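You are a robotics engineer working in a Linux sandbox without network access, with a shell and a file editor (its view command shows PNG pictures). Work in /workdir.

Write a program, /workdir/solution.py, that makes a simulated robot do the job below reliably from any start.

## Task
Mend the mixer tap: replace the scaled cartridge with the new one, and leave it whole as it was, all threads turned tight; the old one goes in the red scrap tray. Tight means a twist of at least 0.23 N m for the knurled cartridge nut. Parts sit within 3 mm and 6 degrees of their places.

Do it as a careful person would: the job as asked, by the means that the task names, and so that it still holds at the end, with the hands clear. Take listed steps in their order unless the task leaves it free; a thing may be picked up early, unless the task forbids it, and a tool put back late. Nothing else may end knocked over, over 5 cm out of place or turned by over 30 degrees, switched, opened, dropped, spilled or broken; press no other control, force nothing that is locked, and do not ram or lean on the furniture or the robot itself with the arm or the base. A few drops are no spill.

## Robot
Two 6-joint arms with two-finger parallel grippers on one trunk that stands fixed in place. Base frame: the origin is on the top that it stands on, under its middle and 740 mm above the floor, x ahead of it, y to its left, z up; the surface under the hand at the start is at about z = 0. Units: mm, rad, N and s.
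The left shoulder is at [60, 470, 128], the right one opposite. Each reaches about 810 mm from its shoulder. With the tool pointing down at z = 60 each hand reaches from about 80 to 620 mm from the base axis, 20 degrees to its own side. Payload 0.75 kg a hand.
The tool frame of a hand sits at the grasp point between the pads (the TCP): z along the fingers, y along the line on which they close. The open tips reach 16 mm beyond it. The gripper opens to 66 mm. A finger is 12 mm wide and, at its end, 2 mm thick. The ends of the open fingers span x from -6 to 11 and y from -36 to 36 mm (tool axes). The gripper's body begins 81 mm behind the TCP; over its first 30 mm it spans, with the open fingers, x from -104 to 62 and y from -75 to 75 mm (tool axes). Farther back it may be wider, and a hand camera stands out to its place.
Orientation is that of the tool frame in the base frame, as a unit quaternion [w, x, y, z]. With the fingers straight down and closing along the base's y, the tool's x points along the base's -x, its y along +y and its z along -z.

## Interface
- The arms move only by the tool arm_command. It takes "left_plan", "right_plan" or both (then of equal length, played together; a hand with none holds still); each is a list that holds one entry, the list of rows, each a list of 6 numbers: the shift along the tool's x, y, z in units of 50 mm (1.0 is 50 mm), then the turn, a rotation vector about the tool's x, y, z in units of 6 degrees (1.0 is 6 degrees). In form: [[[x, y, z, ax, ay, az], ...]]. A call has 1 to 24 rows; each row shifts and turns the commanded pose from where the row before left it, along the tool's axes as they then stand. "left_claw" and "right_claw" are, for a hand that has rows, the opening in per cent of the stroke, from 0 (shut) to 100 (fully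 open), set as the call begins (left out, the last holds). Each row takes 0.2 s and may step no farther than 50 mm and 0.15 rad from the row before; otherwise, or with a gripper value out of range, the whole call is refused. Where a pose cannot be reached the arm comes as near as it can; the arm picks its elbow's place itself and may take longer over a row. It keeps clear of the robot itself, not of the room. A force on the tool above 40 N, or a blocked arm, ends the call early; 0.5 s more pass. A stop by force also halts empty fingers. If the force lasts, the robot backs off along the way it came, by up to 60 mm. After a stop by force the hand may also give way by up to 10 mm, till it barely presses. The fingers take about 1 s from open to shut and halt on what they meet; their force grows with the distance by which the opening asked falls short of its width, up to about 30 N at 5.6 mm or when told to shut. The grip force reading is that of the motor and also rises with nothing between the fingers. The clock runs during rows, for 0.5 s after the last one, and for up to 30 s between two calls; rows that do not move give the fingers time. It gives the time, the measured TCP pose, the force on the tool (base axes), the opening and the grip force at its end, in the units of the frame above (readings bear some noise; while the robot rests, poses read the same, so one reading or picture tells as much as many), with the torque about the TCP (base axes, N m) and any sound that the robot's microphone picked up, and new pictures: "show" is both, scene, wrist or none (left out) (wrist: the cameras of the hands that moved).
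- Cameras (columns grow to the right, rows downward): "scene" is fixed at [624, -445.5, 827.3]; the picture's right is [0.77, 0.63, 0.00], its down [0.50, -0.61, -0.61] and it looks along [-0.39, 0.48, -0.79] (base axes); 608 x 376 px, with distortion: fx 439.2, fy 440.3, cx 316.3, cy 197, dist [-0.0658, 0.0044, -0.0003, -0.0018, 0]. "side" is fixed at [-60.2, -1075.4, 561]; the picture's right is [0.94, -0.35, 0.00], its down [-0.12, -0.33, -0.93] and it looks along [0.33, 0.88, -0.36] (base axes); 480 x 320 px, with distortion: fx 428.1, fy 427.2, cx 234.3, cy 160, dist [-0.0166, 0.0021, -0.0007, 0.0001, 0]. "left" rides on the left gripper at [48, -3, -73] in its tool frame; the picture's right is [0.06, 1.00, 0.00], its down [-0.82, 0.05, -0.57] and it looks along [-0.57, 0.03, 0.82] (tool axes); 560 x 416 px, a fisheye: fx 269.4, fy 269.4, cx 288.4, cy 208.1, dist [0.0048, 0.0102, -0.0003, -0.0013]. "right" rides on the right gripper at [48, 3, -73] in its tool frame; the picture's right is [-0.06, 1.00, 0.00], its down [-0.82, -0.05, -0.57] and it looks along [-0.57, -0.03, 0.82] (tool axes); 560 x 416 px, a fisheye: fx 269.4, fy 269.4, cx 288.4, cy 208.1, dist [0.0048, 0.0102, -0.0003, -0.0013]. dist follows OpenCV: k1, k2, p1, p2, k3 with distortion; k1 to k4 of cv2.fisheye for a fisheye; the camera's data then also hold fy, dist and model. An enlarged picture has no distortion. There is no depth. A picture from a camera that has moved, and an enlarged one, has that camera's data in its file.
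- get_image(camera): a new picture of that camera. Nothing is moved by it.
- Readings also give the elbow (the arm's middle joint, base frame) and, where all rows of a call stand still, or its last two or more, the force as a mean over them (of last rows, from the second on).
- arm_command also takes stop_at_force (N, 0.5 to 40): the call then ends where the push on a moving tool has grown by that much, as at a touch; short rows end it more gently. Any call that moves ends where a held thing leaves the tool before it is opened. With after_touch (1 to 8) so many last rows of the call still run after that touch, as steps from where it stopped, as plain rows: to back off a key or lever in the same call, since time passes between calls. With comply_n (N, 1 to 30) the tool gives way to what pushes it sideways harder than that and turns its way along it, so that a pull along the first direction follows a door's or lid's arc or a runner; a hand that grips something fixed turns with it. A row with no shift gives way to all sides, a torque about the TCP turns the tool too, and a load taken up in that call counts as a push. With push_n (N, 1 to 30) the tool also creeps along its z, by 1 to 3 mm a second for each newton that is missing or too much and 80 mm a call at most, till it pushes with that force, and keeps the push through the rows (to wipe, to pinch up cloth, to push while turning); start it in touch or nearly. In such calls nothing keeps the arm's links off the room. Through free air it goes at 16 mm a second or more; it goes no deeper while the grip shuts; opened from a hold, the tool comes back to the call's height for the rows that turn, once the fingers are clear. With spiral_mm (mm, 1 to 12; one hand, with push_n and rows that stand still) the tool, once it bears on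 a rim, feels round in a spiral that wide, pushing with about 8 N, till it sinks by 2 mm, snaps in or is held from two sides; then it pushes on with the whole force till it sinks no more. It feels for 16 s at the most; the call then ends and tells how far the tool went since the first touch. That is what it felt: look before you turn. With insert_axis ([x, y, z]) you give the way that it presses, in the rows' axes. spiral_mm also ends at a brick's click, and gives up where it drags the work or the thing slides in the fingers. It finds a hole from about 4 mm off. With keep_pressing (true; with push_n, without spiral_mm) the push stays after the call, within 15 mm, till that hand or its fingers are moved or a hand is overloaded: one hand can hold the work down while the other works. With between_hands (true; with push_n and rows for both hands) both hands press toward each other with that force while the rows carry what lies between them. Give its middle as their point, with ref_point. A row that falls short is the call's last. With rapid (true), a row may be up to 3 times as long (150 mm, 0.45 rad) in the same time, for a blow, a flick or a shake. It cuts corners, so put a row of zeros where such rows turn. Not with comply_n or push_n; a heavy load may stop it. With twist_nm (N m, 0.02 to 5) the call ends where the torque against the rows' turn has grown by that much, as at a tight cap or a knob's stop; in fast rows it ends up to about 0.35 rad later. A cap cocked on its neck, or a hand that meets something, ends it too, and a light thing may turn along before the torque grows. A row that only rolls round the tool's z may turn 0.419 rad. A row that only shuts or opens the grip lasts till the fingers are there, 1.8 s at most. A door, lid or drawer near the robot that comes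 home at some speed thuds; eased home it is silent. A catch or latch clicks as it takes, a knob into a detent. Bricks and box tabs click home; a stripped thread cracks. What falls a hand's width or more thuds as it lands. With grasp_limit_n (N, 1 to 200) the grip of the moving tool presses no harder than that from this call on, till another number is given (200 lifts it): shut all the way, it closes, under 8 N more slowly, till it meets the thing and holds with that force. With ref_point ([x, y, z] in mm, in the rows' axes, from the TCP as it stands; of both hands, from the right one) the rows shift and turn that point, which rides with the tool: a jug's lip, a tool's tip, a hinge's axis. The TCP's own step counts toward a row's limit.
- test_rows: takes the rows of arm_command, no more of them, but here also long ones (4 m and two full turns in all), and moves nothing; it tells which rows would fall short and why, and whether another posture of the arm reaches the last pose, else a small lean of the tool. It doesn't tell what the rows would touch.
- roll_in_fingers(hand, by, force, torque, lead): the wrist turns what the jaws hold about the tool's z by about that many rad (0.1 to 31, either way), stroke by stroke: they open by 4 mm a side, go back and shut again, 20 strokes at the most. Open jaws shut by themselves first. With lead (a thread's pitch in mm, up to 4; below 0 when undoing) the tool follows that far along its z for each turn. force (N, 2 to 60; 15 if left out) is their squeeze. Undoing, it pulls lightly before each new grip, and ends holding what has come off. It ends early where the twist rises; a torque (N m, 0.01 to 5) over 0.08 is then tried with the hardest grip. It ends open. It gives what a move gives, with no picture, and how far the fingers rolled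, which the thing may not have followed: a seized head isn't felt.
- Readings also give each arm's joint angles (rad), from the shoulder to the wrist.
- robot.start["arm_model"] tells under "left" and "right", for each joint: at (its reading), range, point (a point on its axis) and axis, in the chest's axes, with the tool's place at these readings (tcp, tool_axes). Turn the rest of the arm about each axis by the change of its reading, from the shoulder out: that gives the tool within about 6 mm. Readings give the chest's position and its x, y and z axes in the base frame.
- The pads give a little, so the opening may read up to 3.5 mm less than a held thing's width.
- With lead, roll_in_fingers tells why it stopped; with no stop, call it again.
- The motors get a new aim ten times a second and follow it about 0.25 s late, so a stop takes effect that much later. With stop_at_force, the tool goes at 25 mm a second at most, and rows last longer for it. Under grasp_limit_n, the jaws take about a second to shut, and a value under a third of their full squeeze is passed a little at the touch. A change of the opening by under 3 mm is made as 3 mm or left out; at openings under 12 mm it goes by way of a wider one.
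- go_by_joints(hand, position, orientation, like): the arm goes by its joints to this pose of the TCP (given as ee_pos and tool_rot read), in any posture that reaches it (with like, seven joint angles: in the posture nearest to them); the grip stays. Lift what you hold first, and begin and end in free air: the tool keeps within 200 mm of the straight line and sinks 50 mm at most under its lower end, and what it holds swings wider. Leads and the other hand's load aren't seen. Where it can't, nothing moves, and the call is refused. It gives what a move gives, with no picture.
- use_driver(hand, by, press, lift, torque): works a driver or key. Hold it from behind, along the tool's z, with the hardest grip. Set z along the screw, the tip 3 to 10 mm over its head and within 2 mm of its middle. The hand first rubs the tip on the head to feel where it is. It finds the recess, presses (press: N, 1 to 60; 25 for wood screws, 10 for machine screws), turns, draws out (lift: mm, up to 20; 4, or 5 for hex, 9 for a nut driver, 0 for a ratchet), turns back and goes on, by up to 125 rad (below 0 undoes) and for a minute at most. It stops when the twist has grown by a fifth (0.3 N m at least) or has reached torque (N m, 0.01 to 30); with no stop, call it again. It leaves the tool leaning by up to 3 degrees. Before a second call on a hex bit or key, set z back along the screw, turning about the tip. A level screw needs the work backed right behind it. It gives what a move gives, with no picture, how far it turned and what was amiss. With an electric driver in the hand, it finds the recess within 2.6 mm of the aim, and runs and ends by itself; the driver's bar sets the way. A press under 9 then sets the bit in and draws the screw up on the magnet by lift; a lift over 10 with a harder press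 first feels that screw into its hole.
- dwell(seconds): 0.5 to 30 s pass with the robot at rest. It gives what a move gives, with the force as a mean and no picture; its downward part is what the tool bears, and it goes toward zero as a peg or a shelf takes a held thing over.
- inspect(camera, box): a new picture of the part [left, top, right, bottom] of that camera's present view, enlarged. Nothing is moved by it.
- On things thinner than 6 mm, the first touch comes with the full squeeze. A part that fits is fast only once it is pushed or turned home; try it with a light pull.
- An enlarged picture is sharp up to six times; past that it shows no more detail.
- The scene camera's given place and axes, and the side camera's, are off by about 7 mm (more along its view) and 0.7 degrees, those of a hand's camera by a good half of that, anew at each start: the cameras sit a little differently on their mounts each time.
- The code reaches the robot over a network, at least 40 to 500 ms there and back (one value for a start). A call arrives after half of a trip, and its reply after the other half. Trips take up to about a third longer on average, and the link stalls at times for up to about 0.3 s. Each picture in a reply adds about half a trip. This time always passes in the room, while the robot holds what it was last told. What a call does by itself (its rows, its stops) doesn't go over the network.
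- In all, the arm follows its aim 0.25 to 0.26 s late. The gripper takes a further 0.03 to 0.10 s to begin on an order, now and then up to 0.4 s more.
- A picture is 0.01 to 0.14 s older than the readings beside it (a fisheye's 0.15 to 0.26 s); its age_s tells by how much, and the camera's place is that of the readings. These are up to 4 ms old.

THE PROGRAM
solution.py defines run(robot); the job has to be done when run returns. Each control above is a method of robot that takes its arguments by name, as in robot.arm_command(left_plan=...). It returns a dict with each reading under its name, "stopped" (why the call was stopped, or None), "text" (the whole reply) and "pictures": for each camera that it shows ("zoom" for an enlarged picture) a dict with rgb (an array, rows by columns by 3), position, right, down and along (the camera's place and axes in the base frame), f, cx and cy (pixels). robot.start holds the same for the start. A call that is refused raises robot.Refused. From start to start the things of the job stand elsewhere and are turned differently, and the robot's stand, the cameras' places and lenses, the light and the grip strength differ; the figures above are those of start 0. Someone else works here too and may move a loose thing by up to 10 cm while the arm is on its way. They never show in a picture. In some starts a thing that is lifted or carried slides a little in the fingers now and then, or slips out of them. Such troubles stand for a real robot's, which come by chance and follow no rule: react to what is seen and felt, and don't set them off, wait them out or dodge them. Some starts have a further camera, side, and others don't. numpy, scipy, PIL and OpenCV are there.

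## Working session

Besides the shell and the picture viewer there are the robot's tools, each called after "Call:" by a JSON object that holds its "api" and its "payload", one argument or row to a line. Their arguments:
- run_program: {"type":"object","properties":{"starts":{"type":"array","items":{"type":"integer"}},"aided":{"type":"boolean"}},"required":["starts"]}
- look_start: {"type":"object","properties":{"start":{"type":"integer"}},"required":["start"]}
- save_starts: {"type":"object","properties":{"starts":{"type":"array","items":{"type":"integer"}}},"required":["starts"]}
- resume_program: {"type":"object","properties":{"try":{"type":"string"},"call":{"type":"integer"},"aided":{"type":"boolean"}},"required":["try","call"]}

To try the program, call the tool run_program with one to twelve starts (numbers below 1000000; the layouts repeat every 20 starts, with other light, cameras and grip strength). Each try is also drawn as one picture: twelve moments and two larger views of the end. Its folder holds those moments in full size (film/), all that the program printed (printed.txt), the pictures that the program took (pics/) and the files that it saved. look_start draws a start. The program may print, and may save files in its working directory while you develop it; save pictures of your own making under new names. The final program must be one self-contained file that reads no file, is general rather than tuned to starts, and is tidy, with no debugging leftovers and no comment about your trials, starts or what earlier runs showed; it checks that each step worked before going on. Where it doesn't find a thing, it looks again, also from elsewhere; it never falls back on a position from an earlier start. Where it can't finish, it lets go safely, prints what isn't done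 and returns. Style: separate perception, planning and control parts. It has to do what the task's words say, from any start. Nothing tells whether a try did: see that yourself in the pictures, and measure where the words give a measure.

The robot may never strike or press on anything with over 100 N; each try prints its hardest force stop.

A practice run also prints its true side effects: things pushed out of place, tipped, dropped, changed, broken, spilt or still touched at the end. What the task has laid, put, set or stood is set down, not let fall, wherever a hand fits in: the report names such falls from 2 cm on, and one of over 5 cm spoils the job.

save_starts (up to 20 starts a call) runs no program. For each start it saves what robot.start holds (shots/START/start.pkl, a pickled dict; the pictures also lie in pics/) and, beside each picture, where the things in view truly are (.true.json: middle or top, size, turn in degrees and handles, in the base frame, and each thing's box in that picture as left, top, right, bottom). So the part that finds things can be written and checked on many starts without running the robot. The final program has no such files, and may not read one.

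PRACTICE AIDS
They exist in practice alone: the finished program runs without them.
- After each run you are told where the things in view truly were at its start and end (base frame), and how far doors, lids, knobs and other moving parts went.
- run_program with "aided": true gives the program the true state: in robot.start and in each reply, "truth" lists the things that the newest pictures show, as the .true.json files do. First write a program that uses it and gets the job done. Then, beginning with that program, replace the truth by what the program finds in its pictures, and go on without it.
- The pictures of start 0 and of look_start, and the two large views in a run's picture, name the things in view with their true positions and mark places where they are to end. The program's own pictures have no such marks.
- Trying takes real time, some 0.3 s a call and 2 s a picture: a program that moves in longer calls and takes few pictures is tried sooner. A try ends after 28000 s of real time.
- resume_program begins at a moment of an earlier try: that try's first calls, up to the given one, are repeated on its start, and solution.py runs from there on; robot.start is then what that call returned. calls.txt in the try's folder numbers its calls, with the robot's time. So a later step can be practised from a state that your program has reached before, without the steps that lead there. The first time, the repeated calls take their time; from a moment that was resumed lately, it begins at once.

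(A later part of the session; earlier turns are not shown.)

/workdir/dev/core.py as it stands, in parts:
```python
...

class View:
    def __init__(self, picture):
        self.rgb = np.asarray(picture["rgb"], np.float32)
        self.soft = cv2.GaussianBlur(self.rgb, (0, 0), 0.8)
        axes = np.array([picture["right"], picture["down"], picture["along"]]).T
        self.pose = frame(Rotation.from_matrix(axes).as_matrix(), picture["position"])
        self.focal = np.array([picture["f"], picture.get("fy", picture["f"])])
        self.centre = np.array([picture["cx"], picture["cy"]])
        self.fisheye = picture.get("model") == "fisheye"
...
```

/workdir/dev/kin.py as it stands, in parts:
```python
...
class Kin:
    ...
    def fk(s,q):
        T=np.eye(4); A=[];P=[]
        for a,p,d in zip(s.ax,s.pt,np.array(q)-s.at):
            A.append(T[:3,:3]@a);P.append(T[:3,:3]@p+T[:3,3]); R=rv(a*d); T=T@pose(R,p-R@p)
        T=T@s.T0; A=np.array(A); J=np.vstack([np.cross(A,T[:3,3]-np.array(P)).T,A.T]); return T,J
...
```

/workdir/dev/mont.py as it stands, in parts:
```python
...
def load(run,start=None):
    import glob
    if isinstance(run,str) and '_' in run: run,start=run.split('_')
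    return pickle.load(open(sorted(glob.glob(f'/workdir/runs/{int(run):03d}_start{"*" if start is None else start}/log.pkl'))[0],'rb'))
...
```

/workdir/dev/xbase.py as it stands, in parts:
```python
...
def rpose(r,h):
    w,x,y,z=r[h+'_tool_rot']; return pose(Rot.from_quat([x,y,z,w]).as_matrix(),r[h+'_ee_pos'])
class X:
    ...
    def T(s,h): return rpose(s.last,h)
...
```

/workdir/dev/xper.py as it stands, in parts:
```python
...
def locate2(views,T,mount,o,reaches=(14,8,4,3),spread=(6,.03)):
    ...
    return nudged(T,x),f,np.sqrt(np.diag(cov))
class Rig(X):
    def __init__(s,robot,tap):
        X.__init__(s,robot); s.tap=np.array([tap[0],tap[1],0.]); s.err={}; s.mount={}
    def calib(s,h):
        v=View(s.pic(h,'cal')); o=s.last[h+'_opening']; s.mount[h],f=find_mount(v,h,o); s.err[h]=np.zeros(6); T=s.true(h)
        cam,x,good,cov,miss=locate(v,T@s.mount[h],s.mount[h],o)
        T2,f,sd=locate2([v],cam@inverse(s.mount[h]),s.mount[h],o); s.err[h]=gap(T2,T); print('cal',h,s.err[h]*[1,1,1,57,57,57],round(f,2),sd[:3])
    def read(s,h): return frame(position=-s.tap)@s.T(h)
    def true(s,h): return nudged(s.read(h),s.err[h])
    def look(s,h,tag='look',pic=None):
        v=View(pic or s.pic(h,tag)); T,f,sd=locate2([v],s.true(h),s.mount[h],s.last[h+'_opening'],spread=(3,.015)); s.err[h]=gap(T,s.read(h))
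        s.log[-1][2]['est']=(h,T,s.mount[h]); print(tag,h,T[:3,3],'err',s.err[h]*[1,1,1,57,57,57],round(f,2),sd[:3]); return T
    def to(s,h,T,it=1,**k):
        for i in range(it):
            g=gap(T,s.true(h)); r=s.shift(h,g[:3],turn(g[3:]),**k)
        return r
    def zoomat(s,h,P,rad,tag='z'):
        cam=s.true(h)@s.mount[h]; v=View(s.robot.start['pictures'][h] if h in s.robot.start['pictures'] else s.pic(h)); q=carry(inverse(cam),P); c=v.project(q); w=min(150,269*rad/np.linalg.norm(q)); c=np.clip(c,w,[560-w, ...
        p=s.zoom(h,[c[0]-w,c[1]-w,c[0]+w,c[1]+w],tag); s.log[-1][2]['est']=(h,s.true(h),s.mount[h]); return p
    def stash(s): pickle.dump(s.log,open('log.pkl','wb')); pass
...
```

```bash
mkdir -p /workdir/src; cd /workdir/src
cat > a_geo.py <<'E'
import cv2
import numpy as np
from scipy.spatial.transform import Rotation

# ------------------------------------------------------------------------------------------------
# Geometry
# ------------------------------------------------------------------------------------------------

UP = np.array([0.0, 0.0, 1.0])


class Trouble(Exception):
    """A step did not work."""


def turn(vector):
    return cv2.Rodrigues(np.asarray(vector, float))[0]


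def turn_of(matrix):
    return Rotation.from_matrix(matrix).as_rotvec()


def frame(rotation=np.eye(3), position=(0, 0, 0)):
    result = np.eye(4)
    result[:3, :3], result[:3, 3] = rotation, position
    return result


def inverse(pose):
    return frame(pose[:3, :3].T, -pose[:3, :3].T @ pose[:3, 3])


def carry(pose, points):
    return np.asarray(points, float) @ pose[:3, :3].T + pose[:3, 3]


def nudged(pose, change):
    """The pose shifted by change[:3] and turned about its own origin by change[3:]."""
    return frame(turn(change[3:]) @ pose[:3, :3], pose[:3, 3] + change[:3])


def gap(goal, pose):
    """The change that takes a pose to the goal."""
    return np.r_[goal[:3, 3] - pose[:3, 3], turn_of(goal[:3, :3] @ pose[:3, :3].T)]


def unit(vectors):
    vectors = np.asarray(vectors, float)
    return vectors / (np.linalg.norm(vectors, axis=-1, keepdims=True) + 1e-12)


def wrapped(angle, period=2 * np.pi):
    return (angle + period / 2) % period - period / 2


def pointing_down(position, heading=0.0, lean=0.0):
    """A tool pose with the fingers down, leaning toward the heading; the camera is on the far side."""
    return frame(turn(heading * UP) @ np.diag([-1.0, 1.0, -1.0]) @ turn([0, -lean, 0]), position)


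def at_height(pose, height):
    return frame(pose[:3, :3], [pose[0, 3], pose[1, 3], height])

E
cat > c_chain.py <<'E'

class Chain:
    """The kinematics of one arm, in the base frame."""

    def __init__(self, start, side):
        model = start["arm_model"][side]
        self.moving = [i for i, axis in enumerate(model["axis"]) if np.linalg.norm(axis) > 0.5]
        chest = np.array(start["chest position"])
        self.rest = np.array(model["at"])[self.moving]
        self.low, self.high = np.array(model["range"])[self.moving].T
        self.points = np.array(model["point"])[self.moving] + chest
        self.axes = unit(np.array(model["axis"])[self.moving])
        self.tool = frame(Rotation.from_matrix(np.array(model["tool_axes"]).T).as_matrix(), model["tcp"] + chest)

    def forward(self, joints):
        """The tool's pose and its Jacobian."""
        pose, axes, points = np.eye(4), [], []
        for axis, point, angle in zip(self.axes, self.points, joints - self.rest):
            axes.append(pose[:3, :3] @ axis)
            points.append(carry(pose, point))
            rotation = turn(axis * angle)
            pose = pose @ frame(rotation, point - rotation @ point)
        pose = pose @ self.tool
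        return pose, np.vstack([np.cross(axes, pose[:3, 3] - points).T, np.transpose(axes)])

    def solve(self, goal, joints):
        """The joint angles nearest to the given ones that come closest to the goal, and how far they miss it."""
        scale = np.repeat([1.0, 200.0], 3)
        for _ in range(40):
            pose, jacobian = self.forward(joints)
            miss, jacobian = gap(goal, pose) * scale, jacobian * scale[:, None]
            if np.linalg.norm(miss) < 0.05:
                break
            step = np.linalg.solve(jacobian.T @ jacobian + 25 * np.eye(6), jacobian.T @ miss)
            joints = np.clip(joints + step * min(1, 0.4 / np.abs(step).max()), self.low, self.high)
        return joints, np.linalg.norm(miss)

E
cat > d_arm.py <<'E'

class Arm:
    """Moves one hand in the base frame, making up for the play that friction leaves in its joints."""

    PLAY = np.array([2.0, 12.0, 5.0, 3.0, 4.0, 2.0]) * 1e-3

    def __init__(self, link, side):
        self.link, self.side = link, side
        self.chain = Chain(link.robot.start, side)
        self.play = self.PLAY.copy()
        self.slack = np.zeros(6)

    def reading(self, name):
        return self.link.state[self.side + "_" + name]

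    @property
    def joints(self):
        return np.array(self.reading("joint angles"))[self.chain.moving]

    @property
    def pose(self):
        w, x, y, z = self.reading("tool_rot")
        return frame(Rotation.from_quat([x, y, z, w]).as_matrix(), self.reading("ee_pos"))

    def send(self, changes, **options):
        """Runs one row for each change, given in base axes."""
        axes, rows = self.pose[:3, :3], []
        for change in changes:
            rows.append([float(v) for v in np.r_[change[:3] @ axes / 50, change[3:] @ axes / np.radians(6)]])
            axes = turn(change[3:]) @ axes
        if "claw" in options:
            options[self.side + "_claw"] = float(options.pop("claw"))
        return self.link.call("arm_command", **{self.side + "_plan": [rows]}, **options)

    def _slack_for(self, travel):
        ahead = np.sign(travel) * np.maximum(self.play, np.sign(travel) * self.slack)
        return np.where(np.abs(travel) > 3e-4, ahead, self.slack)

    def shift(self, change, pace=30.0, learn=False, **options):
        """One straight move of at most 24 rows; the first row also takes up the slack."""
        before, jacobian = self.pose, self.chain.forward(self.joints)[1]
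        count = int(min(24, max(1, np.ceil(np.linalg.norm(change[:3]) / pace), np.ceil(np.linalg.norm(change[3:]) / 0.1))))
        first = self._slack_for(np.linalg.solve(jacobian, change))
        end = self.chain.forward(self.chain.solve(nudged(before, change), self.joints)[0])[1]
        last = first if count == 1 else self._slack_for(np.linalg.solve(end, change))
        changes = np.tile((change + end @ last - jacobian @ first) / count, (count, 1))
        changes[0] += jacobian @ (first - self.slack)
        reply = self.send(changes, **options)
        went = gap(self.pose, before)
        travel, slack = np.linalg.solve(end, went), last + np.linalg.solve(end, change - went)
        moved = np.abs(travel) > 1.5e-3
        if learn:
            play = self.play + 0.25 * moved * (np.sign(travel) * slack - self.play)
            self.play = np.clip(play, 0.4 * self.PLAY, 2 * self.PLAY)
        self.slack = np.clip(np.where(moved, np.sign(travel) * self.play, slack), -2 * self.play, 2 * self.play)
        if reply["stopped"]:
            self.slack[:] = 0
        return reply

    def trim(self, change):
        """The part of a small change that is worth making: joints that would barely move are left alone."""
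        jacobian = self.chain.forward(self.joints)[1]
        scale = np.array([1.0, 1.0, 0.6, 60.0, 60.0, 60.0])
        used = np.ones(6, bool)
        while used.any():
            slope, travel = jacobian[:, used] * scale[:, None], np.zeros(6)
            travel[used] = np.linalg.solve(slope.T @ slope + 400 * np.eye(used.sum()), slope.T @ (change * scale))
            worth = np.abs(travel) / (4e-4 + 0.12 * np.abs(self._slack_for(travel) - self.slack))
            worth[~used] = np.inf
            if worth.min() >= 1:
                return jacobian @ travel
            used[worth.argmin()] = False
        return np.zeros(6)


class Link:
    """The robot and its newest readings."""

    def __init__(self, robot):
        self.robot, self.state = robot, dict(robot.start)

    def call(self, name, **arguments):
        reply = getattr(self.robot, name)(**arguments)
        self.state.update(reply)
        return reply

E
cat > dbg.py <<'E'

import pickle, time
np.set_printoptions(precision=2,suppress=True,linewidth=220)
LOG=[]
class Spy:
    def __init__(s,robot): s._r=robot; s.start=robot.start; s.Refused=robot.Refused; s.tag=''; s.n=0; LOG.append(('start',{},dict(robot.start)))
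    def __getattr__(s,name):
        def f(**k):
            r=getattr(s._r,name)(**k); s.n+=1; LOG.append((name+':'+s.tag,k,dict(r))); return r
        return f
def stash(): pickle.dump(LOG,open('log.pkl','wb'))
def tr(r,*names):
    for t in r.get('truth',[]):
        if any(n in t['name'] for n in names): print('   ',t['name'],t.get('centre'),t.get('size'),t.get('yaw'),t.get('tilt'),t.get('foot_top_z'))
def extra(r): return [l for l in r['text'].split('\n') if not l.startswith(('left_','right_','chest','clock','left joints','right joints'))]
E
cat > e8.py <<'E'
def run(robot):
    robot=Spy(robot); link=Link(robot); rng=np.random.default_rng(1)
    try:
        for h,s in (('left',1),('right',-1)):
            a=Arm(link,h); G0=pointing_down([330,s*110,215],-s*.9)
            for t in range(9):
                G=nudged(G0,np.r_[rng.normal(size=3)*(8 if t%3==0 else 1.5),0,0,0]); G0=G if t%3==0 else G0; o=[]
                for i in range(5):
                    g=gap(G,a.pose); big=np.linalg.norm(g[:3])>6
                    a.shift(g if big else a.trim(g),learn=np.linalg.norm(g[:3])<25); g=gap(G,a.pose); o.append('%.1f/%.1f/%.1f'%(np.hypot(*g[:2]),g[2],57*np.linalg.norm(g[3:])))
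                print(h[0],' '.join(o),(a.play*1e3).round(1))
            a.shift(gap(pointing_down([250,s*300,250]),a.pose))
    finally: stash()
E
cat a_geo.py c_chain.py d_arm.py dbg.py e8.py > ../solution.py
```

```text
(no output)
```

Call:
{"api": "run_program", "payload": {
  "starts": [16,3]
}}

```text
start 16: the program ran to its end; ended at 95 s after 92 calls; force stops 0; side effects: none; picture: runs/012_start16/film.png
truly, at the start (base frame, mm): new cartridge middle [317.0, 202.0, 38.0], turned -78.0 degrees; cartridge cover middle [320.0, 30.0, 124.0], turned -90.0 degrees; mixer lever middle [291.0, 30.0, 156.0], turned -90.0 degrees; mixer scrap top [255.0, -175.0, 13.0], turned -90.0 degrees; basin mixer tap middle [292.0, 30.0, 63.0], turned -90.0 degrees; red scrap tray middle [255.0, -175.0, 20.0], turned -90.0 degrees; grey work board middle [310.0, 30.0, 11.0], turned -90.0 degrees; tap leaflet middle [591.0, 32.0, 133.0], turned -90.0 degrees
truly, at the end (base frame, mm): new cartridge middle [317.0, 202.0, 38.0], turned -78.0 degrees; cartridge cover middle [320.0, 30.0, 124.0], turned -90.0 degrees; mixer lever middle [291.0, 30.0, 156.0], turned -90.0 degrees; mixer scrap top [255.0, -175.0, 13.0], turned -90.0 degrees; red scrap tray middle [255.0, -175.0, 20.0], turned -90.0 degrees; basin mixer tap middle [292.0, 30.0, 63.0], turned -90.0 degrees; grey work board middle [310.0, 30.0, 11.0], turned -90.0 degrees
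l 0.8/3.0/0.5 1.5/-0.3/0.4 0.8/-1.0/0.3 1.1/0.4/0.4 1.4/0.3/0.3 [0.8 9.9 2.  2.3 1.6 1. ]
l 3.2/0.6/0.2 1.0/-1.3/0.1 0.8/-0.4/0.3 0.5/0.8/0.2 0.4/0.7/0.2 [ 0.8 12.3  3.2  1.2  1.6  0.8]
l 1.0/-0.9/0.6 0.6/-0.0/0.3 0.2/-0.3/0.3 0.4/0.1/0.3 0.5/0.5/0.3 [ 0.8 11.3  2.1  1.6  1.8  0.8]
l 0.7/0.7/0.5 0.7/0.2/0.3 0.8/-0.7/0.1 1.1/0.1/0.2 1.4/0.3/0.3 [0.8 9.4 2.  1.5 1.6 0.8]
l 2.1/1.8/0.6 1.0/-0.0/0.0 0.6/-2.7/0.4 0.5/-2.8/0.5 0.8/-0.1/0.3 [0.8 9.4 2.6 1.5 1.6 0.8]
l 1.6/1.3/0.1 0.6/0.9/0.3 0.5/-0.7/0.2 0.7/0.7/0.6 0.6/1.2/0.3 [1.  8.5 2.  1.9 1.6 1.6]
l 2.7/-0.5/0.4 0.7/0.6/0.4 0.4/0.5/0.3 0.8/-0.9/0.6 1.7/-1.1/0.5 [2.7 4.8 2.  1.2 1.6 0.8]
l 0.5/0.5/0.0 0.8/0.4/0.1 0.8/0.5/0.1 0.8/0.6/0.1 0.5/0.6/0.1 [2.7 4.8 2.  1.2 1.7 0.8]
l 0.4/1.3/0.3 0.8/-1.2/0.2 1.6/-0.7/0.2 1.1/-0.3/0.2 1.1/2.7/0.6 [2.6 4.8 2.  1.2 2.  2.4]
r 0.8/1.1/0.9 0.0/-0.2/0.4 0.2/0.3/0.3 0.5/0.2/0.3 0.5/-1.1/0.3 [ 1.8 11.6  4.9  2.7  4.6  1.6]
r 0.5/-0.7/0.3 0.7/-0.1/0.3 1.0/0.3/0.2 0.6/0.4/0.3 0.7/-0.9/0.4 [ 1.7 11.3  2.   2.8  2.3  2.2]
r 1.9/0.2/0.3 1.5/0.1/0.1 1.6/0.3/0.3 1.4/0.3/0.3 0.6/0.2/0.3 [ 1.6 10.3  2.   2.6  1.6  1.4]
r 1.8/-2.9/0.3 1.0/3.3/0.1 0.2/-1.4/0.2 0.2/-1.5/0.2 0.5/0.4/0.1 [ 1.9 11.1  2.4  1.8  1.6  1.4]
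r 1.2/-0.2/0.1 1.0/-0.5/0.1 1.1/-0.8/0.3 0.9/-0.3/0.3 0.5/-0.1/0.3 [ 1.  11.5  3.8  1.2  1.6  0.8]
r 1.1/1.0/0.2 1.2/0.8/0.2 1.5/0.9/0.4 1.7/0.9/0.4 0.7/-0.5/0.3 [ 0.8 11.9  3.6  1.2  1.6  0.8]
r 1.4/-1.2/0.3 0.2/0.5/0.1 0.4/1.6/0.3 0.7/-0.1/0.2 0.7/-1.4/0.1 [ 0.8 12.9  2.   1.2  1.6  0.9]
r 1.2/-0.1/0.6 1.3/0.2/0.5 0.8/1.7/0.4 0.9/1.9/0.6 0.2/0.2/0.2 [ 0.8 12.5  2.4  1.2  1.8  0.8]
r 2.2/-3.4/0.3 1.1/-4.6/0.5 1.0/-0.5/0.2 1.6/0.1/0.2 1.7/0.4/0.2 [ 0.8 11.2  5.1  1.2  2.7  0.8]

start 3: the program ran to its end; ended at 102 s after 92 calls; force stops 0; side effects: none; picture: runs/012_start3/film.png
truly, at the start (base frame, mm): new cartridge middle [301.0, 169.0, 38.0], turned 121.0 degrees; cartridge cover middle [270.0, 30.0, 124.0], turned -90.0 degrees; mixer lever middle [241.0, 30.0, 156.0], turned -90.0 degrees; mixer scrap top [205.0, -175.0, 13.0], turned -90.0 degrees; basin mixer tap middle [242.0, 30.0, 63.0], turned -90.0 degrees; red scrap tray middle [205.0, -175.0, 20.0], turned -90.0 degrees; grey work board middle [260.0, 30.0, 11.0], turned -90.0 degrees; tap leaflet middle [523.0, -12.0, 133.0], turned -89.0 degrees
truly, at the end (base frame, mm): new cartridge middle [301.0, 169.0, 38.0], turned 121.0 degrees; cartridge cover middle [270.0, 30.0, 124.0], turned -90.0 degrees; mixer lever middle [241.0, 30.0, 156.0], turned -90.0 degrees; mixer scrap top [205.0, -175.0, 13.0], turned -90.0 degrees; red scrap tray middle [205.0, -175.0, 20.0], turned -90.0 degrees; basin mixer tap middle [242.0, 30.0, 63.0], turned -90.0 degrees; grey work board middle [260.0, 30.0, 11.0], turned -90.0 degrees; tap leaflet middle [523.0, -12.0, 133.0], turned -89.0 degrees
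l 0.8/2.0/0.6 1.4/1.3/0.3 0.4/-1.1/0.3 0.7/-1.4/0.4 0.8/1.5/0.6 [ 1.6 10.9  3.9  1.2  1.7  0.8]
l 1.9/-0.2/0.4 0.6/-0.3/0.3 0.6/0.1/0.3 0.4/0.7/0.4 0.6/0.3/0.3 [0.8 9.8 2.2 1.2 1.6 0.8]
l 0.6/-0.0/0.3 0.4/-0.1/0.3 1.2/-0.2/0.3 0.1/-0.1/0.0 0.2/-0.0/0.0 [0.8 9.9 2.3 1.2 1.6 0.8]
l 0.6/0.7/0.2 0.1/-0.6/0.2 0.2/-0.7/0.2 0.3/-0.7/0.2 0.4/-0.6/0.4 [ 0.8 10.1  2.6  1.2  1.6  0.8]
l 1.4/0.6/0.3 0.5/0.8/0.3 1.1/0.4/0.3 1.5/0.5/0.2 0.5/-1.0/0.3 [ 0.9 10.   2.6  1.2  1.6  1. ]
l 1.3/-0.4/0.3 1.7/-0.3/0.3 0.9/1.5/0.5 1.0/0.3/0.2 1.3/-0.6/0.4 [ 0.8 11.1  2.   1.2  1.6  0.8]
l 1.3/-0.1/0.5 0.7/-0.0/0.2 0.5/-0.1/0.1 1.0/0.7/0.6 1.4/-0.1/0.3 [ 0.8 11.6  2.   1.2  1.6  2. ]
l 0.6/0.9/0.3 0.5/0.5/0.3 0.5/0.1/0.2 1.2/-0.1/0.6 0.2/-0.6/0.3 [ 0.8 12.2  2.   1.6  1.6  1.3]
l 1.2/-2.0/0.9 0.7/2.3/0.6 0.2/1.8/0.5 1.4/-2.4/0.5 0.7/-1.8/0.4 [ 0.8 12.4  2.   1.2  1.6  2.4]
r 1.3/1.0/0.2 0.4/2.7/0.2 1.1/0.1/0.4 0.2/-0.6/0.4 1.4/-0.5/0.6 [ 1.9 13.   2.   1.6  1.6  0.8]
r 1.0/0.7/0.5 1.6/0.6/0.5 0.6/0.4/0.3 1.0/-0.3/0.6 0.9/-0.0/0.3 [ 1.5 11.4  2.   1.5  1.6  1. ]
r 0.9/1.7/0.1 0.9/1.8/0.0 0.8/0.3/0.3 0.3/-0.9/0.1 0.8/-1.2/0.1 [ 1.4 10.2  2.   1.5  1.6  0.8]
r 1.8/-0.6/0.3 0.3/0.2/0.1 1.2/0.3/0.2 1.7/0.1/0.5 0.6/-0.4/0.4 [ 0.8 10.5  3.3  1.2  1.6  1.6]
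r 2.1/0.2/0.4 0.1/0.2/0.4 1.1/0.6/0.2 1.3/0.4/0.3 0.9/-0.1/0.1 [ 1.  10.   2.   1.3  1.6  0.8]
r 0.8/0.1/0.2 1.1/-0.8/0.4 0.9/-0.1/0.1 1.5/0.1/0.2 0.5/0.6/0.4 [0.8 9.7 2.9 1.2 1.8 0.8]
r 0.2/-0.2/0.2 0.2/0.3/0.2 0.2/0.4/0.2 0.1/0.6/0.3 0.4/0.8/0.3 [0.8 9.3 2.  1.2 1.6 0.8]
r 1.6/1.4/0.4 0.3/4.5/0.5 1.7/1.0/0.3 1.1/0.4/0.4 0.7/3.3/0.3 [0.8 4.8 2.  1.2 1.6 1.1]
r 2.3/1.3/0.4 0.3/-1.2/0.2 0.5/-0.8/0.2 0.4/0.1/0.2 0.2/0.6/0.4 [0.8 6.4 2.6 1.2 1.6 0.8]
```

```bash
cd /workdir/dev; python3 - <<'E'
from kin import *
from mont import *
for st,h in ((3,'left'),(16,'right')):
    L=load(12,st); K=Kin(L[0][2],h); R=[];Q=[];P=[]
    for n,k,r in L[1:]:
        if h+'_plan' in k and len(k[h+'_plan'][0])==1:
            q=K.q(r,h); T,J=K.fk(q); M=rpose(r,h); Q.append(q);P.append(M[:3,3]); R.append(np.r_[T[:3,3]-M[:3,3],1e3*Rot.from_matrix(T[:3,:3]@M[:3,:3].T).as_rotvec()])
    R=np.array(R);Q=np.array(Q); print(R.mean(0),R.std(0)); print(np.round(np.sqrt((J**2).sum(1))*0.00029*[1,1,1,1e3,1e3,1e3],2))
    for j in range(6): print(j,sorted(set(np.round(Q[:,j]*1e3).astype(int).tolist())))
    for i in range(len(Q)):
        for j in range(i):
            if np.abs(Q[i]-Q[j])[:5].max()<1e-6: print('same',P[i]-P[j])
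E
```

```text
[-0.12  0.06  0.09 -0.22 -0.26 -0.32] [0.2  0.23 0.26 1.11 0.9  1.05]
[0.12 0.11 0.16 0.44 0.38 0.41]
0 [906, 908, 909, 911, 913, 915, 916, 920, 922, 923, 927, 932, 934, 935, 937]
1 [291, 298, 300, 302, 305, 307, 309, 312, 314, 316, 318]
2 [1161, 1162, 1168, 1169, 1175, 1176, 1180, 1182, 1183, 1185, 1187, 1189, 1190, 1192, 1196, 1197, 1199, 1201, 1203, 1204, 1215]
3 [-7, -5, -3, -2, 0, 2, 3, 5, 7]
4 [1630, 1635, 1637, 1639, 1641, 1642, 1644, 1646, 1653, 1655, 1656, 1658, 1660, 1662, 1669]
5 [0, 2, 5, 7, 9, 10, 12, 14, 16, 17, 19, 23, 24, 26, 31, 35]
same [ 0.1  0.  -0.1]
same [ 0.1 -0.1  0.1]
same [0.2 0.2 0.1]
[-0.37  0.02 -0.19  0.06  0.09  0.03] [0.26 0.24 0.35 1.15 1.1  0.95]
[0.12 0.11 0.15 0.44 0.38 0.41]
0 [920, 922, 923, 925, 927, 929, 930, 932, 935, 937]
1 [257, 258, 262, 264, 265, 267, 269, 271, 272, 274, 279, 312, 314, 319, 321, 325, 330, 332]
2 [1157, 1159, 1168, 1175, 1176, 1178, 1183, 1243, 1246, 1248, 1250, 1251, 1253, 1255, 1258, 1260, 1264, 1265, 1267, 1269, 1271]
3 [-7, -3, -2, 0, 2, 3, 7]
4 [1606, 1607, 1609, 1611, 1613, 1614, 1616, 1618, 1620, 1621, 1623, 1625, 1627, 1628, 1641, 1642, 1648, 1651, 1653, 1655, 1656, 1658, 1660]
5 [17, 19, 21, 23, 24, 26, 28, 30, 31, 33, 35]
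same [0.  0.  0.1]
```

```bash
cd /workdir/src
cat > e9.py <<'E'
def run(robot):
    robot=Spy(robot); link=Link(robot); rng=np.random.default_rng(1)
    try:
        h='left'; a=Arm(link,h); G=pointing_down([330,110,235],-.9); a.shift(gap(G,a.pose)); 
        def p(tag): print(tag,(a.pose[:3,3]-G[:3,3]).round(1),end=' | ')
        for t in range(3):
            a.shift(np.r_[0,0,-6.,0,0,0]); p('mv')
            for i in range(3): a.send([np.zeros(6)]); p('z')
            link.call('dwell',seconds=2); p('dw'); print()
        for t in range(14):
            a.send([np.r_[0,0,-1.,0,0,0]]); p('')
        print()
        for t in range(10):
            a.send([np.r_[0,0,-.25,0,0,0]]*8); p('')
        print()
        for t in range(14):
            a.send([np.r_[.43,.25,0,0,0,0]]); p('')
        print()
        for t in range(14):
            a.send([np.r_[.25,-.43,0,0,0,0]]); p('')
        print()
    finally: stash()
E
cat a_geo.py c_chain.py d_arm.py dbg.py e9.py > ../solution.py
```

```text
(no output)
```

Call:
{"api": "run_program", "payload": {
  "starts": [16]
}}

```text
start 16: the program ran to its end; ended at 87 s after 68 calls; force stops 0; side effects: none; picture: runs/013_start16/film.png
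truly, at the start (base frame, mm): new cartridge middle [317.0, 202.0, 38.0], turned -78.0 degrees; cartridge cover middle [320.0, 30.0, 124.0], turned -90.0 degrees; mixer lever middle [291.0, 30.0, 156.0], turned -90.0 degrees; mixer scrap top [255.0, -175.0, 13.0], turned -90.0 degrees; basin mixer tap middle [292.0, 30.0, 63.0], turned -90.0 degrees; red scrap tray middle [255.0, -175.0, 20.0], turned -90.0 degrees; grey work board middle [310.0, 30.0, 11.0], turned -90.0 degrees; tap leaflet middle [591.0, 32.0, 133.0], turned -90.0 degrees
truly, at the end (base frame, mm): new cartridge middle [317.0, 202.0, 38.0], turned -78.0 degrees; cartridge cover middle [320.0, 30.0, 124.0], turned -90.0 degrees; mixer lever middle [291.0, 30.0, 156.0], turned -90.0 degrees; mixer scrap top [255.0, -175.0, 13.0], turned -90.0 degrees; basin mixer tap middle [292.0, 30.0, 63.0], turned -90.0 degrees; grey work board middle [310.0, 30.0, 11.0], turned -90.0 degrees; tap leaflet middle [591.0, 32.0, 133.0], turned -90.0 degrees; red scrap tray middle [255.0, -175.0, 20.0], turned -90.0 degrees
mv [ 0.1 -1.2 -9.5] | z [-0.1 -1.  -9.6] | z [-0.2 -0.9 -9.7] | z [-0.3 -0.9 -9.6] | dw [-0.7 -0.8 -9.3] | 
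mv [ -0.4  -1.1 -13.7] | z [ -0.5  -1.1 -13.7] | z [ -0.6  -1.  -13.7] | z [ -0.7  -1.  -13.6] | dw [ -0.8  -0.9 -13.3] | 
mv [ -0.6  -1.3 -20.3] | z [ -0.6  -1.3 -20.4] | z [ -0.7  -1.2 -20.4] | z [ -0.7  -1.2 -20.3] | dw [ -0.9  -1.1 -20.2] | 
 [ -0.8  -1.2 -20.1] |  [ -0.7  -1.3 -20.8] |  [ -0.7  -1.4 -20.8] |  [ -0.7  -1.4 -22.2] |  [ -0.6  -1.5 -22.6] |  [ -0.5  -1.6 -23.5] |  [ -0.6  -1.6 -23.9] |  [ -0.9  -1.3 -26.3] |  [ -0.7  -1.5 -26.4] |  [ -1.2  -0.7 -29. ] |  [ -0.9  -1.2 -29.6] |  [ -0.8  -1.4 -29.5] |  [ -0.6  -1.7 -29.8] |  [ -0.4  -1.6 -30.7] | 
 [ -0.5  -1.4 -32.8] |  [ -1.2  -0.9 -35.1] |  [ -1.2  -0.7 -36.5] |  [ -0.8  -1.1 -37.5] |  [ -0.9  -0.9 -38.7] |  [ -0.8  -1.3 -40. ] |  [ -0.9  -1.  -41.3] |  [ -1.2  -0.5 -43. ] |  [ -1.4  -0.5 -45.3] |  [ -1.2  -0.9 -45.3] | 
 [ -0.9  -1.2 -45.6] |  [ -1.   -1.2 -45.6] |  [ -1.   -1.2 -45.6] |  [ -0.9  -1.1 -45.6] |  [ -0.8  -1.1 -45.5] |  [ -0.8  -1.  -45.4] |  [  0.3  -0.1 -45.2] |  [  0.3  -0.1 -45.1] |  [  0.6   0.  -45. ] |  [  1.6   0.9 -44.8] |  [  1.7   0.9 -44.7] |  [  2.    1.1 -44.7] |  [  2.8   1.6 -44.8] |  [  2.8   1.6 -44.7] | 
 [  2.9   1.5 -44.6] |  [  3.5   2.1 -44.8] |  [  3.6   2.1 -44.6] |  [  4.    1.7 -43.5] |  [  4.3   1.3 -43.1] |  [  4.4   1.2 -43. ] |  [  4.7   0.6 -43.5] |  [  5.2   0.1 -43. ] |  [  5.4  -0.1 -43.2] |  [  6.3  -1.2 -43.6] |  [  6.4  -1.3 -43.5] |  [  6.4  -1.4 -43.4] |  [  6.9  -2.2 -43.5] |  [  7.   -2.3 -43.5] |
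```

```bash
cd /workdir/src
python3 - <<'E'
s=open('d_arm.py').read()
s=s.replace("np.array([2.0, 12.0, 5.0, 3.0, 4.0, 2.0])","np.array([1.2, 11.0, 3.0, 2.0, 2.5, 1.2])")
s=s.replace("        self.play = self.PLAY.copy()\n","").replace("learn=False, ","")
a=s.index("        if learn:"); b=s.index("        self.slack = np.clip(np.where(moved")
s=s[:a]+s[b:]
s=s.replace("self.play","self.PLAY")
open('d_arm.py','w').write(s)
c=open('../dev/core.py').read(); c=c[c.index('class View'):]
x=open('../dev/xper.py').read(); x=x[:x.index('class Rig')]
open('xsee.py','w').write(c+x)
E
cat > xhand.py <<'E'
M16={'left': [44.72437, -1.36118, -70.00105, -0.49246, -0.464, 1.46582], 'right': [46.82258, 6.55573, -67.57552, -0.46736, -0.4962, 1.58096]}
E16={'left': [-0.59456, 2.57304, 4.0377, -0.02725, 0.03483, -0.01736], 'right': [-1.55873, 8.50716, 0.35509, 0.0011, 0.03047, -0.05356]}
def down(p,yaw=0,pitch=0): return pointing_down(p,np.radians(yaw),-np.radians(pitch))
class H(Arm):
    def __init__(s,link,side,tap,err=None,mount=None):
        Arm.__init__(s,link,side); s.tap=np.array([tap[0],tap[1],0.]); s.err=np.array(err if err is not None else np.zeros(6)); s.mount=None if mount is None else frame(turn(mount[3:]),mount[:3])
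    def read(s): return frame(position=-s.tap)@s.pose
    def true(s): return nudged(s.read(),s.err)
    def pic(s,tag):
        s.link.robot.tag=tag; p=s.link.call('get_image',camera=s.side)['pictures'][s.side]; s.link.robot.tag=''; return p
    def look(s,tag='look'):
        v=View(s.pic(tag)); T,f,sd=locate2([v],s.true(),s.mount,s.reading('opening'),spread=(3,.015)); s.err=gap(T,s.read()); LOG[-1][2]['est']=(s.side,T,s.mount); print(tag,T[:3,3],'err',s.err*[1,1,1,57,57,57],round(f,2))
    def to(s,T,**k): return s.shift(gap(T,s.true()),**k)
    def settle(s,T,tol=.6,n=6,zt=1.):
        for i in range(n):
            g=gap(T,s.true())
            if np.hypot(*g[:2])<tol and abs(g[2])<zt and np.linalg.norm(g[3:])<.012: break
            s.shift(g if np.linalg.norm(g[:3])>5 else s.trim(g))
    def by(s,d,**k): return s.shift(np.r_[d,0,0,0],**k)
    def claw(s,c,n=6,**k): return s.send([np.zeros(6)]*n,claw=c,**k)
    def roll(s,ang,dz=0,pace=.3,**k):
        n=int(np.ceil(abs(ang)/pace)); return s.link.call('arm_command',**{s.side+'_plan':[[[0,0,-dz/50/n,0,0,float(ang/n/np.radians(6))]]*n]},**k)
    def zoom(s,P,rad,tag='z'):
        cam=s.true()@s.mount; q=carry(inverse(cam),P); t=np.arctan2(np.hypot(q[0],q[1]),q[2]); c=q[:2]/np.hypot(q[0],q[1])*t*269.4+[288.4,208.1]; w=min(150,269*rad/np.linalg.norm(q)); c=np.clip(c,w,[560-w,416-w])
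        s.link.robot.tag=tag; r=s.link.call('inspect',camera=s.side,box=[int(b) for b in [c[0]-w,c[1]-w,c[0]+w,c[1]+w]]); s.link.robot.tag=''; LOG[-1][2]['est']=(s.side,s.true(),s.mount); return r
    def pr(s,tag=''):
        r=s.link.state; print(tag,s.link.robot.n,s.true()[:3,3].round(1),'F',s.reading('contact_force'),'Tz',s.reading('wrist_torque')[2],'o',s.reading('opening'),'q6',s.joints[5],r['stopped'] or '')
def both(robot,tap=(320,30)):
    link=Link(Spy(robot)); return [H(link,h,tap,E16[h],M16[h]) for h in('left','right')]
E
cat > mkx.sh <<'E'
cat a_geo.py xsee.py c_chain.py d_arm.py dbg.py xhand.py $1 > ../solution.py
E
cat > e10.py <<'E'
def run(robot):
    L,R=both(robot)
    try:
        R.look(); L.look(); L.pr()
        T=L.true(); L.by([0,0,22],pace=4); L.pr(); R.zoom([0,0,135],40)
        L.by([0,0,30],pace=5); L.pr(); tr(R.zoom([0,0,135],40),'nut','scaled','basin'); L.zoom([0,0,165],45)
        L.to(down([40,130,190],-60)); L.to(down([40,130,60],-60)); L.look(); L.by([0,0,-32],stop_at_force=8); L.pr('set')
        L.claw(90); L.by([0,0,50]); tr(L.zoom([40,130,25],35),'nut')
        L.to(down([40,130,200],-60)); L.to(down([2,0,200],0),claw=45); L.look(); L.zoom([0,0,135],35)
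        L.settle(down([2,0,163],0)); L.look(); R.zoom([0,0,140],35); L.claw(0); L.pr('stem'); L.zoom([0,0,135],35)
        for i in range(4): L.by([0,0,6],pace=3); L.pr()
        R.zoom([0,0,140],45)
        L.by([0,0,15],pace=3); L.pr(); tr(R.zoom([0,0,150],50),'scaled','basin'); L.zoom([0,0,135],35)
        L.by([0,0,20],pace=5); L.to(down([50,40,215],0)); R.zoom([0,0,115],30)
    finally: stash()
E
sh mkx.sh e10.py; grep -n "^13[5-8] " ../runs/010_start16/calls.txt
```

```text
135:135 163.2 s arm_command
136:136 163.5 s inspect
137:137 164.5 s arm_command
138:138 165.5 s arm_command
```

Call:
{"api": "resume_program", "payload": {
  "try": "010_start16",
  "call": 137,
  "aided": true
}}

```text
start 16: the program ran to its end; ended at 210 s after 39 calls; force stops 0; side effects: mixer worn is still touched; picture: runs/014_start16/film.png
truly, at the start (base frame, mm): new cartridge middle [317.0, 202.0, 38.0], turned -78.0 degrees; cartridge cover middle [320.0, 30.0, 124.0], turned -90.0 degrees; mixer lever middle [291.0, 30.0, 156.0], turned -90.0 degrees; mixer scrap top [255.0, -175.0, 13.0], turned -90.0 degrees; basin mixer tap middle [292.0, 30.0, 63.0], turned -90.0 degrees; red scrap tray middle [255.0, -175.0, 20.0], turned -90.0 degrees; grey work board middle [310.0, 30.0, 11.0], turned -90.0 degrees; tap leaflet middle [591.0, 32.0, 133.0], turned -90.0 degrees
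truly, at the end (base frame, mm): new cartridge middle [317.0, 202.0, 38.0], turned -78.0 degrees; cartridge cover middle [222.0, 157.0, 26.0], turned -95.0 degrees; knurled cartridge nut middle [362.0, 158.0, 22.0], turned -86.0 degrees; mixer lever middle [237.0, 310.0, 20.0], turned -89.0 degrees; scaled cartridge middle [370.0, 69.0, 181.0], turned -90.0 degrees; mixer scrap top [255.0, -175.0, 13.0], turned -90.0 degrees; red scrap tray middle [255.0, -175.0, 20.0], turned -90.0 degrees; basin mixer tap middle [292.0, 30.0, 63.0], turned -90.0 degrees; grey work board middle [310.0, 30.0, 11.0], turned -90.0 degrees; tap leaflet middle [591.0, 32.0, 133.0], turned -90.0 degrees
look [ -40.43 -149.59  148.31] err [-1.83  8.51 -1.29 -0.13  2.19 -2.75] 0.98
look [  0.05  -1.74 144.21] err [-1.45  1.46  4.41 -1.32  1.75 -0.54] 0.95
 2 [  0.   -1.7 144.2] F [-5.7, 10.7, -5.1] Tz -0.02 o 39.3 q6 2.702 
 3 [ -0.7  -1.4 164.1] F [-8.7, 16.4, -5.5] Tz 0.02 o 39.3 q6 2.697 
 5 [ -0.5  -1.7 194.6] F [-9.5, 17.9, -7.9] Tz -0.03 o 39.3 q6 2.695 
    knurled cartridge nut [320.0, 30.0, 184.0] [41.0, 40.0, 26.0] 67.0 2 [170.0, 197.0]
    scaled cartridge [320.0, 30.0, 130.0] [25.0, 25.0, 58.0] -90.0 0 [101.0, 159.0]
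    basin mixer tap [292.0, 30.0, 63.0] [150.0, 167.0, 108.0] -90.0 0 [9.0, 117.0]
look [ 40.06 129.26  61.17] err [-1.94  1.46  2.57 -1.76  1.68  0.29] 0.99
set 11 [ 40.7 129.   31.9] F [-0.3, -0.3, -0.7] Tz 0.06 o 39.3 q6 -0.197 stopped in row 2 (left hand): the force on the tool changed by as much as was asked; the commanded pose now lies on the row's line, as far along as the tool got
    knurled cartridge nut [362.0, 158.0, 22.0] [41.0, 40.0, 26.0] -86.0 0 [9.0, 35.0]
look [  2.69   3.8  204.47] err [-1.51  2.6   4.27 -1.69  1.69 -1.05] 0.98
look [  0.69  -0.76 161.72] err [-1.51  2.44  4.12 -1.53  2.37 -0.76] 0.93
stem 27 [  1.7  -0.6 161.1] F [-8.2, 14.1, -0.2] Tz 0.04 o 6.9 q6 1.065 
 29 [  1.4   0.2 165.7] F [-7.9, 13.1, -6.2] Tz -0.01 o 6.9 q6 1.063 
 30 [  1.5   0.2 173.7] F [-9.8, 15.6, -6.1] Tz 0.05 o 6.9 q6 1.061 
 31 [  1.6   0.  179.8] F [-9.7, 15.9, -6.7] Tz -0.05 o 6.9 q6 1.061 
 32 [  1.3   0.5 184. ] F [-9.1, 14.9, -6.3] Tz -0.04 o 6.9 q6 1.059 
 34 [  2.   -0.1 200.9] F [-10.7, 17.6, -7.6] Tz -0.04 o 6.9 q6 1.056 
    scaled cartridge [321.0, 30.0, 170.0] [25.0, 25.0, 58.0] -90.0 1 [141.0, 199.0]
    basin mixer tap [292.0, 30.0, 63.0] [150.0, 167.0, 108.0] -90.0 0 [9.0, 117.0]
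```

```bash
cd /workdir/dev; python3 mont.py 14 z 4 440
```

```text
(no output)
```

View /workdir/v/a.png

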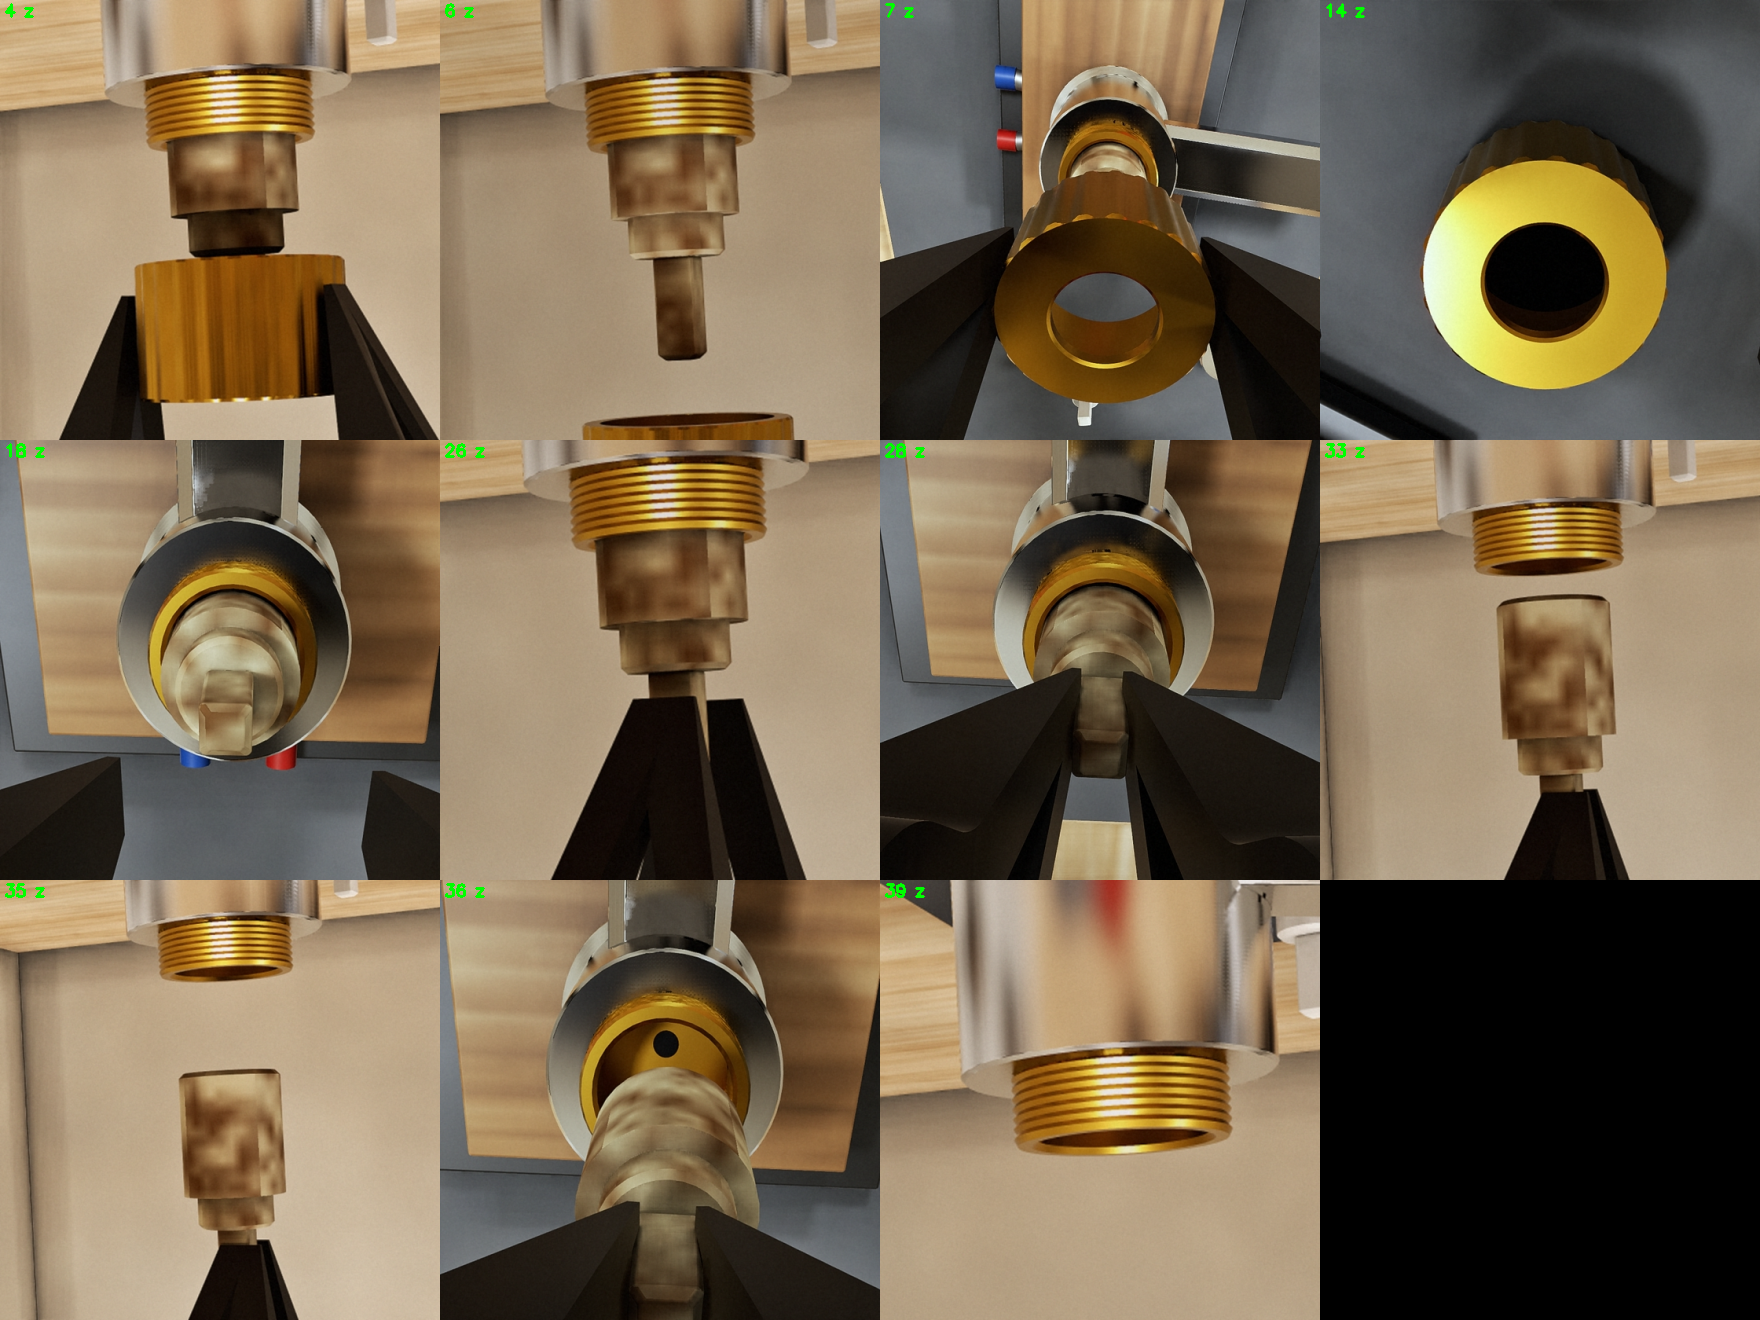

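```bash
cd /workdir/src
cat > e11.py <<'E'
def run(robot):
    L,R=both(robot)
    try:
        R.look(); L.look()
        for off,sp in [((0,0),0),((1.2,0),0),((0,1.2),0),((-2.2,0),0),((0,-2.2),0),((0,3),4),((3,0),4)]:
            L.to(down([2+off[0],off[1],190],0)); L.settle(down([2+off[0],off[1],181],0),.4); L.look(); L.zoom([0,0,125],30,'h'); L.pr(str(off))
            if sp:
                r=L.send([np.zeros(6)]*3,push_n=6,spiral_mm=sp,insert_axis=[float(v) for v in -L.true()[2,:3]]); print(extra(r))
            else: L.by([0,0,-22],pace=2,stop_at_force=8)
            L.pr('  end'); tr(R.zoom([0,0,130],35),'scaled','basin')
            L.to(at_height(L.true(),190),pace=5)
    finally: stash()
E
sh mkx.sh e11.py; tail -3 ../runs/014_start16/calls.txt
```

```text
174 208.1 s arm_command
175 209.4 s arm_command
176 209.7 s inspect
```

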